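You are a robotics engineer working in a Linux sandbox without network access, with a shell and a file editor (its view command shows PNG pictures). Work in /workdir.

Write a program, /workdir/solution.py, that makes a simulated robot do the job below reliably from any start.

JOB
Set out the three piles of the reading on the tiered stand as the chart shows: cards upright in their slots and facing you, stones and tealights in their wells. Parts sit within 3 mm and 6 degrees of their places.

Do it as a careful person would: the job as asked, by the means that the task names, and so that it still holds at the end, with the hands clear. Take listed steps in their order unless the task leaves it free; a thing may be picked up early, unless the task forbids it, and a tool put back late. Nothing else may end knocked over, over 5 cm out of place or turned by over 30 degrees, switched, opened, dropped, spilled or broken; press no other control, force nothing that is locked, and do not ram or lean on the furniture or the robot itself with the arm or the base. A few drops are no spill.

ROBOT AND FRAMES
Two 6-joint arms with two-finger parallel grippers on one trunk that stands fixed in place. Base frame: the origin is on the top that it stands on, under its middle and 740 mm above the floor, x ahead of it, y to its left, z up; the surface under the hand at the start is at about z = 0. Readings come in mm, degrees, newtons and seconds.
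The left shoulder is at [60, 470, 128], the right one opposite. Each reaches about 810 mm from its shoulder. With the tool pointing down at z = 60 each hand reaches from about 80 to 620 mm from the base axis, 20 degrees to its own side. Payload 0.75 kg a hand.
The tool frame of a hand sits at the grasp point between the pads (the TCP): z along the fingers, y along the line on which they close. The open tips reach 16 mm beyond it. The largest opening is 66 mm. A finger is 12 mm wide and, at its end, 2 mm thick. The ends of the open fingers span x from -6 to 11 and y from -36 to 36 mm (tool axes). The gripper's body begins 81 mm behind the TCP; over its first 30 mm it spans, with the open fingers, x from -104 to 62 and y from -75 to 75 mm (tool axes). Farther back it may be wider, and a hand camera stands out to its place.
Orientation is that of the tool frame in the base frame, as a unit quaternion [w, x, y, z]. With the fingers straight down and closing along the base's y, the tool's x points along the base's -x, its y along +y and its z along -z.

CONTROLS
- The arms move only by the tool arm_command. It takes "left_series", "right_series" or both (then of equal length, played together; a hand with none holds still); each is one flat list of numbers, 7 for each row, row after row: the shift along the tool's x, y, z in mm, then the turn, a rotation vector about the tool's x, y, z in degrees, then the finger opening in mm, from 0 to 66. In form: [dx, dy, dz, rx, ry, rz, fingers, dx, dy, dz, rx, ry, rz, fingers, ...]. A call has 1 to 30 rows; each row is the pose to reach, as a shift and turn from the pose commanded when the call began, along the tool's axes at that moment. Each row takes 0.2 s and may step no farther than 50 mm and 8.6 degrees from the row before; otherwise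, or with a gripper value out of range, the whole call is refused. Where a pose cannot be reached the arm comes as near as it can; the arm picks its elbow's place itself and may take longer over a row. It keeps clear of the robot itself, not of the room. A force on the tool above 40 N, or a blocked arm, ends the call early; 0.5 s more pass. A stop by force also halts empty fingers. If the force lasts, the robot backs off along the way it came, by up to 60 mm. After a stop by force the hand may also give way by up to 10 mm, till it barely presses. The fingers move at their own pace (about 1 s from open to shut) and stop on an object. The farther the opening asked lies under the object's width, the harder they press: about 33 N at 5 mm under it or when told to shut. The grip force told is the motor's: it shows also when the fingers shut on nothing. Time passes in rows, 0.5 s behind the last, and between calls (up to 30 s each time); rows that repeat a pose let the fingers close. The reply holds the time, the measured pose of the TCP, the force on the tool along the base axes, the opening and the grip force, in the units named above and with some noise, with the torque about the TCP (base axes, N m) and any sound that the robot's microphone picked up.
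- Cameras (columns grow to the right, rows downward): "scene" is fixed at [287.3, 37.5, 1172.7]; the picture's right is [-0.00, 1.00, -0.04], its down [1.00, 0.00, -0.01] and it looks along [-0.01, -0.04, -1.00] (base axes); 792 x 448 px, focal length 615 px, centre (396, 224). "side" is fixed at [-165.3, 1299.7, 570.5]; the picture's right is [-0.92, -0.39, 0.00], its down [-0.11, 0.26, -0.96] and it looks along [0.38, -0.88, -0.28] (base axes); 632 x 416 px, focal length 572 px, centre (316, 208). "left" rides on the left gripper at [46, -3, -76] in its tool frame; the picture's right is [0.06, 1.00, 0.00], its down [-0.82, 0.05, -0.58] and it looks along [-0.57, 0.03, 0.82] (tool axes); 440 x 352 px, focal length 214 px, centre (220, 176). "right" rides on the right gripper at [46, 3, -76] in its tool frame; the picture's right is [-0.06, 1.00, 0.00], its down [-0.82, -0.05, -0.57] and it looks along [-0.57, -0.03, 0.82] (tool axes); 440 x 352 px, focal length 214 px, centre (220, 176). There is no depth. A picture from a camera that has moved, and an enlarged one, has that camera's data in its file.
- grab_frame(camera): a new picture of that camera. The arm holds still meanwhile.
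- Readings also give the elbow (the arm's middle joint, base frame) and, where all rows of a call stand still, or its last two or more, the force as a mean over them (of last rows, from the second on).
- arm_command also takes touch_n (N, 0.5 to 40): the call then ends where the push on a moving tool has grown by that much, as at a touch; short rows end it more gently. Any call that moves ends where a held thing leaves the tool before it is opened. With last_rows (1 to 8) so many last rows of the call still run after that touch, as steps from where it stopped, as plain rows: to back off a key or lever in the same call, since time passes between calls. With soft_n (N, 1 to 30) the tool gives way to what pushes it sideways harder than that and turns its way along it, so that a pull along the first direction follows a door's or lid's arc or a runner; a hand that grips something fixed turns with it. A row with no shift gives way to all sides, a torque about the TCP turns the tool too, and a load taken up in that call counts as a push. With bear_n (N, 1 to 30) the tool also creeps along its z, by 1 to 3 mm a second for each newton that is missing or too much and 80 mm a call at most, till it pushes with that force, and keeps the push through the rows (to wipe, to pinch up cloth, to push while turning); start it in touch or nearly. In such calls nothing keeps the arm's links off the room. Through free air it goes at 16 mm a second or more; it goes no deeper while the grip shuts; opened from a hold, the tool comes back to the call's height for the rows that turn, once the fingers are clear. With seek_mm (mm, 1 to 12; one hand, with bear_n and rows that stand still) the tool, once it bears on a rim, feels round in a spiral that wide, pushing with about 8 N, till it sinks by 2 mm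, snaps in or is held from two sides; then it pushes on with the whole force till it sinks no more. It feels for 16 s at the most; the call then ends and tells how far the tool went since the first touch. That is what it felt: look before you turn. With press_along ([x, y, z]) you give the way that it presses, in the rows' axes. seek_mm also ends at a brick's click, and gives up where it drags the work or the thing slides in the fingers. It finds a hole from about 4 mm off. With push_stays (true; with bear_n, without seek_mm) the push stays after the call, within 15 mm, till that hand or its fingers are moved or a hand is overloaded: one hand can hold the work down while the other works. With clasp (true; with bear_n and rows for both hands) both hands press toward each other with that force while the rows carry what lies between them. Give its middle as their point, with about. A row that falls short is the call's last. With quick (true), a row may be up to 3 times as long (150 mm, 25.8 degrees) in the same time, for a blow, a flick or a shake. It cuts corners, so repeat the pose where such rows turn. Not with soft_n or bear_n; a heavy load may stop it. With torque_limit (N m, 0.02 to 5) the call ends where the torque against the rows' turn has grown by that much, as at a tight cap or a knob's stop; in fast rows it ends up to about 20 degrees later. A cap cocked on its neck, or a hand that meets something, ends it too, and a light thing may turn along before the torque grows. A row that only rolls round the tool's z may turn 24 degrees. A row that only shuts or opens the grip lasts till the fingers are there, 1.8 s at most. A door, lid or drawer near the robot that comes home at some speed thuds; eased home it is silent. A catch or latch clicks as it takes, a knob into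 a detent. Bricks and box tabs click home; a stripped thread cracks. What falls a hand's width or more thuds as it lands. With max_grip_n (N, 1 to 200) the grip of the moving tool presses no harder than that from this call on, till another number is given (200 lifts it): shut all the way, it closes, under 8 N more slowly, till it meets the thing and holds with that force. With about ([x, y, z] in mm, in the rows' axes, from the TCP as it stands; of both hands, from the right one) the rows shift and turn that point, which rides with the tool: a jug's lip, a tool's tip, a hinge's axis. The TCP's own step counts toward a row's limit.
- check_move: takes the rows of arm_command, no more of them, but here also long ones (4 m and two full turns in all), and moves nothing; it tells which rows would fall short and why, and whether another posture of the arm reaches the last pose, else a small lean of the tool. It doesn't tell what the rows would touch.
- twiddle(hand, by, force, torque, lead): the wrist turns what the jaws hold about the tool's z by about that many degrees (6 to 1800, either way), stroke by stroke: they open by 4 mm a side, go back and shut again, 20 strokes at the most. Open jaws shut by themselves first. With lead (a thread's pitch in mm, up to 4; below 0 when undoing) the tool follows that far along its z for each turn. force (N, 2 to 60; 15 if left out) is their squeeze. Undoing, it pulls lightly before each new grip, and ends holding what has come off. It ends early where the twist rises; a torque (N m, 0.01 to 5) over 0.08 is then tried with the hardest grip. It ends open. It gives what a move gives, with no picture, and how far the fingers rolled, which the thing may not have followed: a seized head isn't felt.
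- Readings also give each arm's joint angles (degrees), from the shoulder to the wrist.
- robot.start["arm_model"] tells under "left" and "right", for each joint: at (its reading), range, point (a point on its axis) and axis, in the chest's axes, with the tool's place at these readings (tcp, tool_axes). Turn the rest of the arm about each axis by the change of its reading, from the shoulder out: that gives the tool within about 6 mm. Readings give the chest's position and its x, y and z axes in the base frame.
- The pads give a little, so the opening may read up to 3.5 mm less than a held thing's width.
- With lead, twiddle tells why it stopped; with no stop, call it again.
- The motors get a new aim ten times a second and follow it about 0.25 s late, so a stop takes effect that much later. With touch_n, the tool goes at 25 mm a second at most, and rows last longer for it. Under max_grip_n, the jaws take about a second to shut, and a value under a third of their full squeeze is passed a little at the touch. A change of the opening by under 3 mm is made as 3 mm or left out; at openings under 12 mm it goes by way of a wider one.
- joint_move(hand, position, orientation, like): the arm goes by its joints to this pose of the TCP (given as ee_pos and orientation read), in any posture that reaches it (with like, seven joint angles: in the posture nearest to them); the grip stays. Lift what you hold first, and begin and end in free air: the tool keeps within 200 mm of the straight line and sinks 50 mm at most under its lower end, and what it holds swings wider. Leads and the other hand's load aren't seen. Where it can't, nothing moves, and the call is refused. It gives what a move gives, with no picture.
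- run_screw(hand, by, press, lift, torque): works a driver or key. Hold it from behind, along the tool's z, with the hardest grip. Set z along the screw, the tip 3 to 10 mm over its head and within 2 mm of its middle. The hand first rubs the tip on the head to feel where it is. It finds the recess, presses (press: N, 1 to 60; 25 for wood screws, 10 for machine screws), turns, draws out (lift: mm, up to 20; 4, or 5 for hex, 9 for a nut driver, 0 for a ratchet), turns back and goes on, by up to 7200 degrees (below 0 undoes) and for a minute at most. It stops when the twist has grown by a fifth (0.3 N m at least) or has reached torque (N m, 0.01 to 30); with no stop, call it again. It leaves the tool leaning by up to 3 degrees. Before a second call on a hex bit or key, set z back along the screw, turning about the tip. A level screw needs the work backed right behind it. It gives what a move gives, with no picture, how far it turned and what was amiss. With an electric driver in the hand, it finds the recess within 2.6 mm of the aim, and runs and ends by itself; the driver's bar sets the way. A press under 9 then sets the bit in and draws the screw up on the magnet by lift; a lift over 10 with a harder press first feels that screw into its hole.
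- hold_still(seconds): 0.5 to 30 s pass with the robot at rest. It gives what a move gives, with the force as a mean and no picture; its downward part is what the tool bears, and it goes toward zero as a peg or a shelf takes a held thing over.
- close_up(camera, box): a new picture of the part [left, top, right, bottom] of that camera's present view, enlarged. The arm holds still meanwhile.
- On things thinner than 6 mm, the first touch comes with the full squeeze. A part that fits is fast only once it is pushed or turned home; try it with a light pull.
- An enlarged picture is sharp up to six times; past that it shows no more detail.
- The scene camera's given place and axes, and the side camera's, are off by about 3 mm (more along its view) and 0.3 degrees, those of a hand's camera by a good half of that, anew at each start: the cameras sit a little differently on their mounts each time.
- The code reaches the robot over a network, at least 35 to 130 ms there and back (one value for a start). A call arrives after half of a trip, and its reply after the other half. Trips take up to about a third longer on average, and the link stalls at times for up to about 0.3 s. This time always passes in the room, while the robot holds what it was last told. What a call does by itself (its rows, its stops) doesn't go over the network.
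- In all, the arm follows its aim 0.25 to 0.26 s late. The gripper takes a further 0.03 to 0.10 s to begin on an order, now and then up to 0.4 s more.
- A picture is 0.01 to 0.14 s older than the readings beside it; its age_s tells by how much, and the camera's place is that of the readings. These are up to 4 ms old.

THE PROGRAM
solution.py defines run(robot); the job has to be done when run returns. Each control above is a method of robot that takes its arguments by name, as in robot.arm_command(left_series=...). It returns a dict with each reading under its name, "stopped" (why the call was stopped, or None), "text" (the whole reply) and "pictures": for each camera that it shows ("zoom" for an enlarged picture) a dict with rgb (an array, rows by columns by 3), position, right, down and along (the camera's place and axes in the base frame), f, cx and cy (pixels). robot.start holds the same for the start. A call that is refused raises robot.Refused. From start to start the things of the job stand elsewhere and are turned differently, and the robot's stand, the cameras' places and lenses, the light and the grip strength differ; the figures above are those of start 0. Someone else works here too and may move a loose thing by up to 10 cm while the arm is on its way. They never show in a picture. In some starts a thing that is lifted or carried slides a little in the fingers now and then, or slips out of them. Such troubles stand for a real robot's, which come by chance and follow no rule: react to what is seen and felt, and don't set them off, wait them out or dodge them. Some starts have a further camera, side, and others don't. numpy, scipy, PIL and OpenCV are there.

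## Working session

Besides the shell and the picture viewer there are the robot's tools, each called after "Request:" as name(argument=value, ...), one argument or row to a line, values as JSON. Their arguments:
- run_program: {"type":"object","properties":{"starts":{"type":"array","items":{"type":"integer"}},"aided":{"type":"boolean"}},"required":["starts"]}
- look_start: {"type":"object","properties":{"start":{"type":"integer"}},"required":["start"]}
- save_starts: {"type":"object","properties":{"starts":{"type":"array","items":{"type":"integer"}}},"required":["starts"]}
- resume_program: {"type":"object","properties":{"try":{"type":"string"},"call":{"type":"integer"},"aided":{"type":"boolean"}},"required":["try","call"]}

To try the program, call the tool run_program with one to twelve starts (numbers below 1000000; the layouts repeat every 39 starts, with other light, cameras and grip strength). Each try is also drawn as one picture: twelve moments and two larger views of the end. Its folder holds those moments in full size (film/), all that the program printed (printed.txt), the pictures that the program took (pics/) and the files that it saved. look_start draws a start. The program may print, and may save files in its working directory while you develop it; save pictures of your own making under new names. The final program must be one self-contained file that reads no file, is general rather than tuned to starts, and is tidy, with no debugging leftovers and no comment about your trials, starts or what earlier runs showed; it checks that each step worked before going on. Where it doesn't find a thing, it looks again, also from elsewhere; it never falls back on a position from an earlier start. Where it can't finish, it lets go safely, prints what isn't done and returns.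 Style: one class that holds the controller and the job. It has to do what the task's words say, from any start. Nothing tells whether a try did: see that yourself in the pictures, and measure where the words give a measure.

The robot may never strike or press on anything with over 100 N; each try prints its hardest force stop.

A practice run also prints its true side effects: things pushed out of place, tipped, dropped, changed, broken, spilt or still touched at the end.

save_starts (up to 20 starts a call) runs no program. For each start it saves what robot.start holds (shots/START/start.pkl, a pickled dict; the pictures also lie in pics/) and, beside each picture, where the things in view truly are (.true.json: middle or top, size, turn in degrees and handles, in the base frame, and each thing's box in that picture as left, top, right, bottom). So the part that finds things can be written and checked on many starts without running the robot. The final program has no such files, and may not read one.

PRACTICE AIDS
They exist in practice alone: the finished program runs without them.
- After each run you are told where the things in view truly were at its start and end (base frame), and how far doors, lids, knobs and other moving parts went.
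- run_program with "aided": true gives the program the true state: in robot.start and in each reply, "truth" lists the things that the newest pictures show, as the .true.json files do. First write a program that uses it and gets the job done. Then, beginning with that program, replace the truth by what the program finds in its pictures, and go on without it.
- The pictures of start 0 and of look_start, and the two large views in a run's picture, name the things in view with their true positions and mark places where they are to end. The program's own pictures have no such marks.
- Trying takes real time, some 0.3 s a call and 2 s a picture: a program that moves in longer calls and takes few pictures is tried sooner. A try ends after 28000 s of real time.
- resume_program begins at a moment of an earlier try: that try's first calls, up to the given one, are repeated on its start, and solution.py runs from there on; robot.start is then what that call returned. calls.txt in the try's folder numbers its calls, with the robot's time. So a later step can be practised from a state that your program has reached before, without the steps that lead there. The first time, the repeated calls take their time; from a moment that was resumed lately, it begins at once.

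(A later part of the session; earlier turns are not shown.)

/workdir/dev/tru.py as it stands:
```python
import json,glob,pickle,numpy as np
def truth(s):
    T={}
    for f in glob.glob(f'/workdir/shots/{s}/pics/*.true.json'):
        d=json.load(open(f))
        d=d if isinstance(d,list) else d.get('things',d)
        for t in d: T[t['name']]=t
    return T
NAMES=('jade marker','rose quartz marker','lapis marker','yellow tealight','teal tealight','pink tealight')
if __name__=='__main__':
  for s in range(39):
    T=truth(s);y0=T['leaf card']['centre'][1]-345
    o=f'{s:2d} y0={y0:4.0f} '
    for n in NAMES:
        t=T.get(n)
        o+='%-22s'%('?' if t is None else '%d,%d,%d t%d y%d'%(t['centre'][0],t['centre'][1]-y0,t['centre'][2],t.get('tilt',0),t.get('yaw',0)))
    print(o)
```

```bash
cd /workdir && python3 dev/tru.py && cat dev/e5.py dev/e6.py && ls runs && cat shots/0/pics/*scene*.true.json | head -c 2500
```

```text
 0 y0=   0 486,-107,14 t89 y76   235,248,30 t0 y148    506,347,21 t0 y-114   310,231,17 t0 y137    243,-237,17 t0 y90    468,-173,13 t20 y-48  
 1 y0=   0 289,-218,30 t0 y-2    270,235,30 t0 y109    561,362,21 t0 y-179   164,244,16 t28 y156   435,-226,17 t0 y-80   437,-164,17 t0 y154   
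 2 y0=   0 421,-215,30 t0 y62    375,248,30 t0 y-118   445,158,30 t0 y-10    177,236,17 t0 y-1     243,-237,17 t0 y90    441,-157,17 t0 y15    
 3 y0=   0 480,-161,15 t89 y130  115,160,15 t89 y47    473,47,21 t0 y61      358,235,17 t0 y-134   243,-237,17 t0 y90    436,-52,17 t0 y-112   
 4 y0=   0 323,-237,30 t0 y90    174,237,30 t0 y-48    560,264,21 t0 y170    306,241,17 t0 y58     265,-249,17 t0 y164   433,-107,17 t0 y-152  
 5 y0=-100 435,-77,30 t0 y-137   294,260,30 t0 y26     582,346,21 t0 y106    157,243,13 t19 y-164  243,-237,17 t0 y90    432,-210,17 t0 y37    
 6 y0=   0 291,-253,30 t0 y6     202,247,30 t0 y-82    432,111,30 t0 y-160   323,237,17 t0 y90     243,-237,17 t0 y90    345,-249,17 t0 y162   
 7 y0=   0 427,-193,30 t0 y179   244,217,30 t0 y-27    606,241,21 t0 y-14    323,237,17 t0 y90     445,-81,17 t0 y22     246,-259,17 t0 y-90   
 8 y0=   0 309,-218,30 t0 y163   183,241,30 t0 y4      445,102,30 t0 y-102   323,237,17 t0 y90     243,-237,17 t0 y90    443,-135,17 t0 y180   
 9 y0=   0 452,-156,30 t0 y-121  284,227,30 t0 y-62    522,292,21 t0 y-85    347,246,17 t0 y-4     267,-226,17 t0 y122   441,-233,17 t0 y67    
10 y0=   0 320,-215,30 t0 y-168  171,231,30 t0 y158    431,56,30 t0 y-32     250,251,17 t0 y50     258,-262,17 t0 y-85   450,-119,17 t0 y97    
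11 y0=   0 438,-79,30 t0 y-27    197,252,30 t0 y-147   408,218,30 t0 y-92    270,235,17 t0 y-35    338,-233,17 t0 y50    448,-257,17 t0 y-18   
12 y0=   0 326,-456,15 t89 y18   171,238,30 t0 y108    438,27,30 t0 y-94     323,237,17 t0 y90     303,-252,17 t0 y164   441,-75,17 t0 y-150   
13 y0=   0 495,-170,14 t89 y84   194,225,30 t0 y19     486,149,14 t89 y-91   389,241,17 t0 y178    337,-262,17 t0 y85    454,-74,17 t0 y-16    
14 y0=   0 375,-251,30 t0 y-168  287,457,14 t89 y6     442,38,30 t0 y-140    356,263,17 t0 y-6     230,-233,17 t0 y36    431,-39,17 t0 y-7     
15 y0=   0 493,-74,14 t89 y85    215,243,30 t0 y-163   427,75,30 t0 y87      305,227,17 t0 y-139   243,-237,17 t0 y90    427,-240,17 t0 y90    
16 y0=   0 243,-222,30 t0 y20    202,244,30 t0 y-115   496,143,21 t66 y117   309,223,17 t0 y71     439,-141,17 t0 y-56   457,-236,17 t0 y-80   
17 y0=   0 229,-228,30 t0 y-161  266,248,30 t0 y61     438,-11,30 t0 y-110   359,241,17 t0 y150    430,-174,17 t0 y-102  462,-253,15 t27 y68   
18 y0=   0 432,-188,30 t0 y-75   191,251,30 t0 y86     453,162,30 t0 y-120   375,256,17 t0 y-177   374,-229,17 t0 y-94   444,-111,17 t0 y-45   
19 y0=   0 484,-170,14 t89 y-86  125,170,15 t89 y-106  481,242,21 t0 y6      323,237,17 t0 y90     453,-250,17 t0 y-20   467,-96,14 t20 y176   
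20 y0=   0 398,-443,14 t90 y13   385,244,30 t0 y105    473,138,21 t0 y-145   312,224,17 t0 y-30    243,-237,17 t0 y90    353,-249,17 t0 y-93   
21 y0=   0 442,-98,30 t0 y107    243,223,30 t0 y81     446,-18,30 t0 y-122   296,242,17 t0 y0      300,-255,17 t0 y122   432,-185,17 t0 y-144  
22 y0=-100 335,-266,30 t0 y-105  385,233,30 t0 y124    494,291,21 t0 y60     277,242,17 t0 y-123   446,-120,17 t0 y124   462,-217,16 t28 y-147 
23 y0=   0 391,-220,30 t0 y-61   175,229,30 t0 y40     493,214,14 t89 y-89   330,257,17 t0 y-162   432,-153,17 t0 y-75   466,-38,14 t22 y-10   
24 y0=   0 346,-216,30 t0 y107   380,463,14 t89 y165   486,138,14 t89 y86    204,226,17 t0 y-2     243,-237,17 t0 y90    455,-41,17 t0 y-4     
25 y0= -50 347,-218,30 t0 y-55   199,242,30 t0 y49     526,337,21 t0 y-58    376,236,17 t0 y54     444,-161,17 t0 y-64   467,-237,14 t21 y134  
26 y0=-100 304,-225,30 t0 y-78   203,225,30 t0 y-33    446,28,30 t0 y137     323,237,17 t0 y90     243,-237,17 t0 y90    465,-155,14 t23 y-75  
27 y0=   0 347,-242,30 t0 y135   381,261,30 t0 y-86    430,259,30 t0 y82     304,226,17 t0 y-54    243,-237,17 t0 y90    403,-237,17 t0 y90    
28 y0=   0 327,-225,30 t0 y-157  173,236,30 t0 y107    442,-26,30 t0 y-24    325,252,17 t0 y-97    243,-237,17 t0 y90    452,-212,17 t0 y118   
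29 y0=   0 499,-234,14 t89 y73   382,451,15 t89 y-179  439,153,30 t0 y123    438,-60,17 t0 y115    437,-169,17 t0 y111   325,-226,17 t0 y-144  
30 y0= -50 419,-260,30 t0 y64    242,211,30 t0 y86     510,292,21 t0 y127    323,237,17 t0 y90     272,-247,17 t0 y-80   452,-163,17 t0 y-40   
31 y0=   0 445,-75,30 t0 y-179   274,242,30 t0 y11     419,247,30 t0 y-95    323,237,17 t0 y90     426,-162,17 t0 y-2    333,-254,17 t0 y15    
32 y0=   0 398,-259,30 t0 y-35   270,231,30 t0 y67     436,252,30 t0 y15     160,221,14 t22 y-80   276,-246,17 t0 y142   462,-161,15 t27 y85   
33 y0=   0 324,-222,30 t0 y50    185,250,30 t0 y63     510,311,21 t0 y136    378,243,17 t0 y74     243,-237,17 t0 y90    443,-144,17 t0 y68    
34 y0=   0 492,-77,16 t82 y93    126,236,14 t89 y85    481,318,21 t0 y-8     220,226,17 t0 y6      328,-244,17 t0 y6     454,-134,17 t0 y-4    
35 y0=   0 439,-129,30 t0 y64    217,247,30 t0 y75     496,116,14 t89 y96    323,237,17 t0 y90     377,-252,17 t0 y-150  451,-192,17 t0 y-171  
36 y0= -50 440,-41,30 t0 y-96    243,237,30 t0 y130    537,277,21 t0 y13     361,231,17 t0 y144    463,-215,15 t25 y-78  320,-263,17 t0 y-83   
37 y0=   0 301,-241,30 t0 y-170  243,237,30 t0 y130    531,330,21 t0 y124    330,256,17 t0 y20     243,-237,17 t0 y90    379,-234,17 t0 y118   
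38 y0=   0 450,-57,30 t0 y143    243,237,30 t0 y130    442,261,30 t0 y-122   323,237,17 t0 y90     312,-254,17 t0 y-156  378,-222,17 t0 y-79   
class E(Debug):
    def note(s,tag,arm,thing):
        s.tag=tag+' '+thing.name
        o=[tag,'w',arm.width,'F',s.last[arm.name+'_grip_force'],np.array(s.last[arm.name+'_contact_force'])]
        if arm.held: o+=['foot-goal',(arm.tool@invert(arm.grip))[:3,3]-thing.goal.pose[:3,3],'lag',(forward(arm.shoulder,arm.goal)[:3,3]-arm.tool[:3,3]).round(1)]
        if tag in('above','at','lifted','hover','off'):
            s.look(arm); s.zoom(arm,place(arm.tool,[(-25,-30,16),(40,30,16)]))
        if tag=='hover':
            c=place(thing.goal.pose,(0,0,thing.goal.depth+HALF_SIZES[thing.kind][2]));ob=s.other(arm);d=ob.side*np.array([0,-1.,0])
            q=s.vantage(ob,c,[[1,0,-.5]+.6*d,[1,0,-.8]+d,[.6,0,-.8]+d],np.array([260,300,340,220]))
            if q is not None:
                s.travel(ob,q,66);s.look(ob);h=np.array(HALF_SIZES[thing.kind])+15
                s.zoom(ob,[c+h*[a,b,e] for a in(-1,1) for b in(-1,1) for e in(-1,1)])
        if tag=='off': s.park(s.other(arm))
        if tag in('shut','lifted','hover','off','open'):
            t=s.get_truth(arm.name).get(thing.name);o+=['truth',t['centre'],t['yaw'],t.get('tilt')]
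        if 'ound' in s.last['text']: o+=[s.last['text']]
        s.say(*o)
def run(robot):
    j=E(robot)
    try:
        for a in j.arms: j.anchor(a,30)
        for a in j.arms: j.park(a)
        v=j.look(); j.stand,fit=find_stand(v); T=dict(j.get_truth()); y0=T['leaf card']['centre'][1]-345
        for a in j.arms: j.calibrate(a); j.park(a)
        stub_world(j,T,y0); N={t.name:t for t in j.things}
        for n in('rose quartz marker','yellow tealight','teal tealight','jade marker','moon card','flame card','sun card','river card'):
            t=N[n]; p=min((j.plan_carry(a,t,t.pose,t.goal) for a in j.arms),key=lambda p:p.cost)
            j.say('==',n,p.arm.name,p.cost,p.tool[:3,2],p.tool[:3,0],p.tool[:3,3]-t.pose[:3,3])
            if not np.isfinite(p.cost): continue
            j.pick(p); j.put(p.arm,t.goal); j.park(p.arm)
    except Trouble as e: print(e)
    finally: j.save()
def box_points(c,h): return np.array([np.add(c,np.multiply(h,[a,b,e])) for a in(-1,1) for b in(-1,1) for e in(-1,1)])
def run(robot):
    j=Debug(robot)
    try:
        for a in j.arms: j.anchor(a,30)
        for a in j.arms: j.park(a)
        v=j.look(); j.stand,fit=find_stand(v); T=dict(j.get_truth()); y0=T['leaf card']['centre'][1]-345
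        j.chart=chart=find_chart(v,j.stand).pose
        for a in j.arms:
            j.tag='cal'; j.calibrate(a); d=np.array([0,-a.side,0.])
            P=place(chart,box_points((0,-15,140),(0,160,120)))
            q=j.vantage(a,P,[[1,0,-.6]+k*d for k in(.2,.4,.6,.8)],np.array([400,350,450,500]))
            j.tag='chart'; j.say('chart',q)
            if q is not None:
                j.travel(a,q); j.look(a); j.zoom(a,P)
                for y in CHART_COLUMNS: j.zoom(a,place(chart,box_points((0,y,153),(0,26,104))))
            for side,w in((a.side,[[1,0,-1.1]-k*d for k in(.3,.5,0,.8)]),(-a.side,[[1,0,-1.1]+k*d for k in(1,1.3,1.6)])):
                P=place(j.stand,box_points((45,side*345,130),(120,60,25)))
                q=j.vantage(a,P,w,np.array([320,360,280,400,450])); j.tag='rack'; j.say('rack',side,q)
                if q is not None: j.travel(a,q); j.look(a); j.zoom(a,P)
            j.park(a)
        stub_world(j,T,y0); j.chart=chart; j.T=T
        for t in j.things[9:]:
            c=place(t.pose,HALF_SIZES[t.kind][2]*UP); a=j.arms[int(c[1]<0)]; first=None
            for k in range(2):
                w=[-UP]+[r*turn(2,x)[:,0]-UP for r in(.35,.7) for x in range(0,360,45)]
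                if first is not None: w=[x for x in w if angle_between(x,first)>32]
                q=j.vantage(a,box_points(c,(12,12,12)),w,np.array([200,240,290])); j.tag=t.name; j.say(t.name,q)
                if q is None: continue
                j.travel(a,q); v=j.zoom(a,box_points(c,(50,50,10))); first=c-v.pose[:3,3]
            j.park(a)
    except Trouble as e: print(e)
    finally: j.save()
002_start1
004_start3
005_start3
005_start4
006_start4
007_start4
008_start22
008_start7
009_start7
010_start7
011_start7
012_start7
013_start7
014_start4
015_start13
015_start22
015_start34
{"time_s": 0.0, "things": [{"name": "moon card", "centre": [312.0, -345.0, 82.0], "size": [97.0, 1.0, 142.0], "yaw": -90.0, "tilt": 0, "foot_top_z": [11.0, 153.0], "box": [165, 241, 245, 243]}, {"name": "flame card", "centre": [282.0, 345.0, 82.0], "size": [97.0, 1.0, 142.0], "yaw": -90.0, "tilt": 0, "foot_top_z": [11.0, 153.0], "box": [569, 224, 643, 225]}, {"name": "leaf card", "centre": [382.0, 345.0, 82.0], "size": [97.0, 1.0, 142.0], "yaw": -90.0, "tilt": 0, "foot_top_z": [11.0, 153.0], "box": [563, 279, 643, 287]}, {"name": "heart card", "centre": [432.0, -345.0, 82.0], "size": [97.0, 1.0, 142.0], "yaw": -90.0, "tilt": 0, "foot_top_z": [11.0, 153.0], "box": [165, 305, 245, 315]}, {"name": "sun card", "centre": [252.0, -345.0, 82.0], "size": [97.0, 1.0, 142.0], "yaw": -90.0, "tilt": 0, "foot_top_z": [11.0, 153.0], "box": [165, 206, 245, 210]}, {"name": "star card", "centre": [432.0, 345.0, 82.0], "size": [97.0, 1.0, 142.0], "yaw": -90.0, "tilt": 0, "foot_top_z": [11.0, 153.0], "box": [565, 307, 643, 318]}, {"name": "river card", "centre": [332.0, 345.0, 82.0], "size": [97.0, 1.0, 142.0], "yaw": -90.0, "tilt": 0, "foot_top_z": [11.0, 153.0], "box": [563, 252, 643, 256]}, {"name": "key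 card", "centre": [372.0, -345.0, 82.0], "size": [97.0, 1.0, 142.0], "yaw": -90.0, "tilt": 0, "foot_top_z": [11.0, 153.0], "box": [183, 273, 245, 279]}, {"name": "feather card", "centre": [232.0, 345.0, 82.0], "size": [97.0, 1.0, 142.0], "yaw": -90.0, "tilt": 0, "foot_top_z": [11.0, 153.0], "box": [564, 193, 643, 198]}, {"name": "jade marker", "centre": [486.0, -107.0, 14.0], "size": [29.0, 29.0, 42.0], "yaw": 76.0, "tilt": 89, "foot_top_z": [-4.0, 32.0], "box": [338, 321, 355, 345]}, {"name": "yellow tealight", "centre": [310.0, 231.0, 17.0], "size": [39.0, 39.0, 15.0], "yaw": 137.0, "tilt": 0, "foot_top_z": [9.0, 24.0], "box": [516, 230, 538, 250]}, {"name": "rose quartz marker", "centre": [235.0, 248.0, 30.0], "size": [29.0, 29.0, 42.0], "yaw": 148.0, "tilt": 0, "foot_top_z": [9.0, 51.0], "box": [528, 191, 546, 207]}, {"name": "teal tealight", "centre": [243.0, -237.0, 17.0], "size": [39.0, 39.0, 15.0], "yaw": 90.0, "tilt": 0, "foot_top_z": [9.0, 24.0], "box": [266, 194, 287, 214]}, {"name": "lapis marker", "centre": [506.0, 347.0, 21.0], "size": [29.0, 29.0, 42.0], "yaw": -114.0, "tilt": 0, "foot_top_z": [0.0, 42.0], "box": [581, 337, 600, 355]}, {"name": "pink tealight", "centre": [468.0, -173.0, 13.0], "size": [39.0, 39.0, 15.0], "yaw": -48.0, "tilt": 20, "foot_top_z
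```

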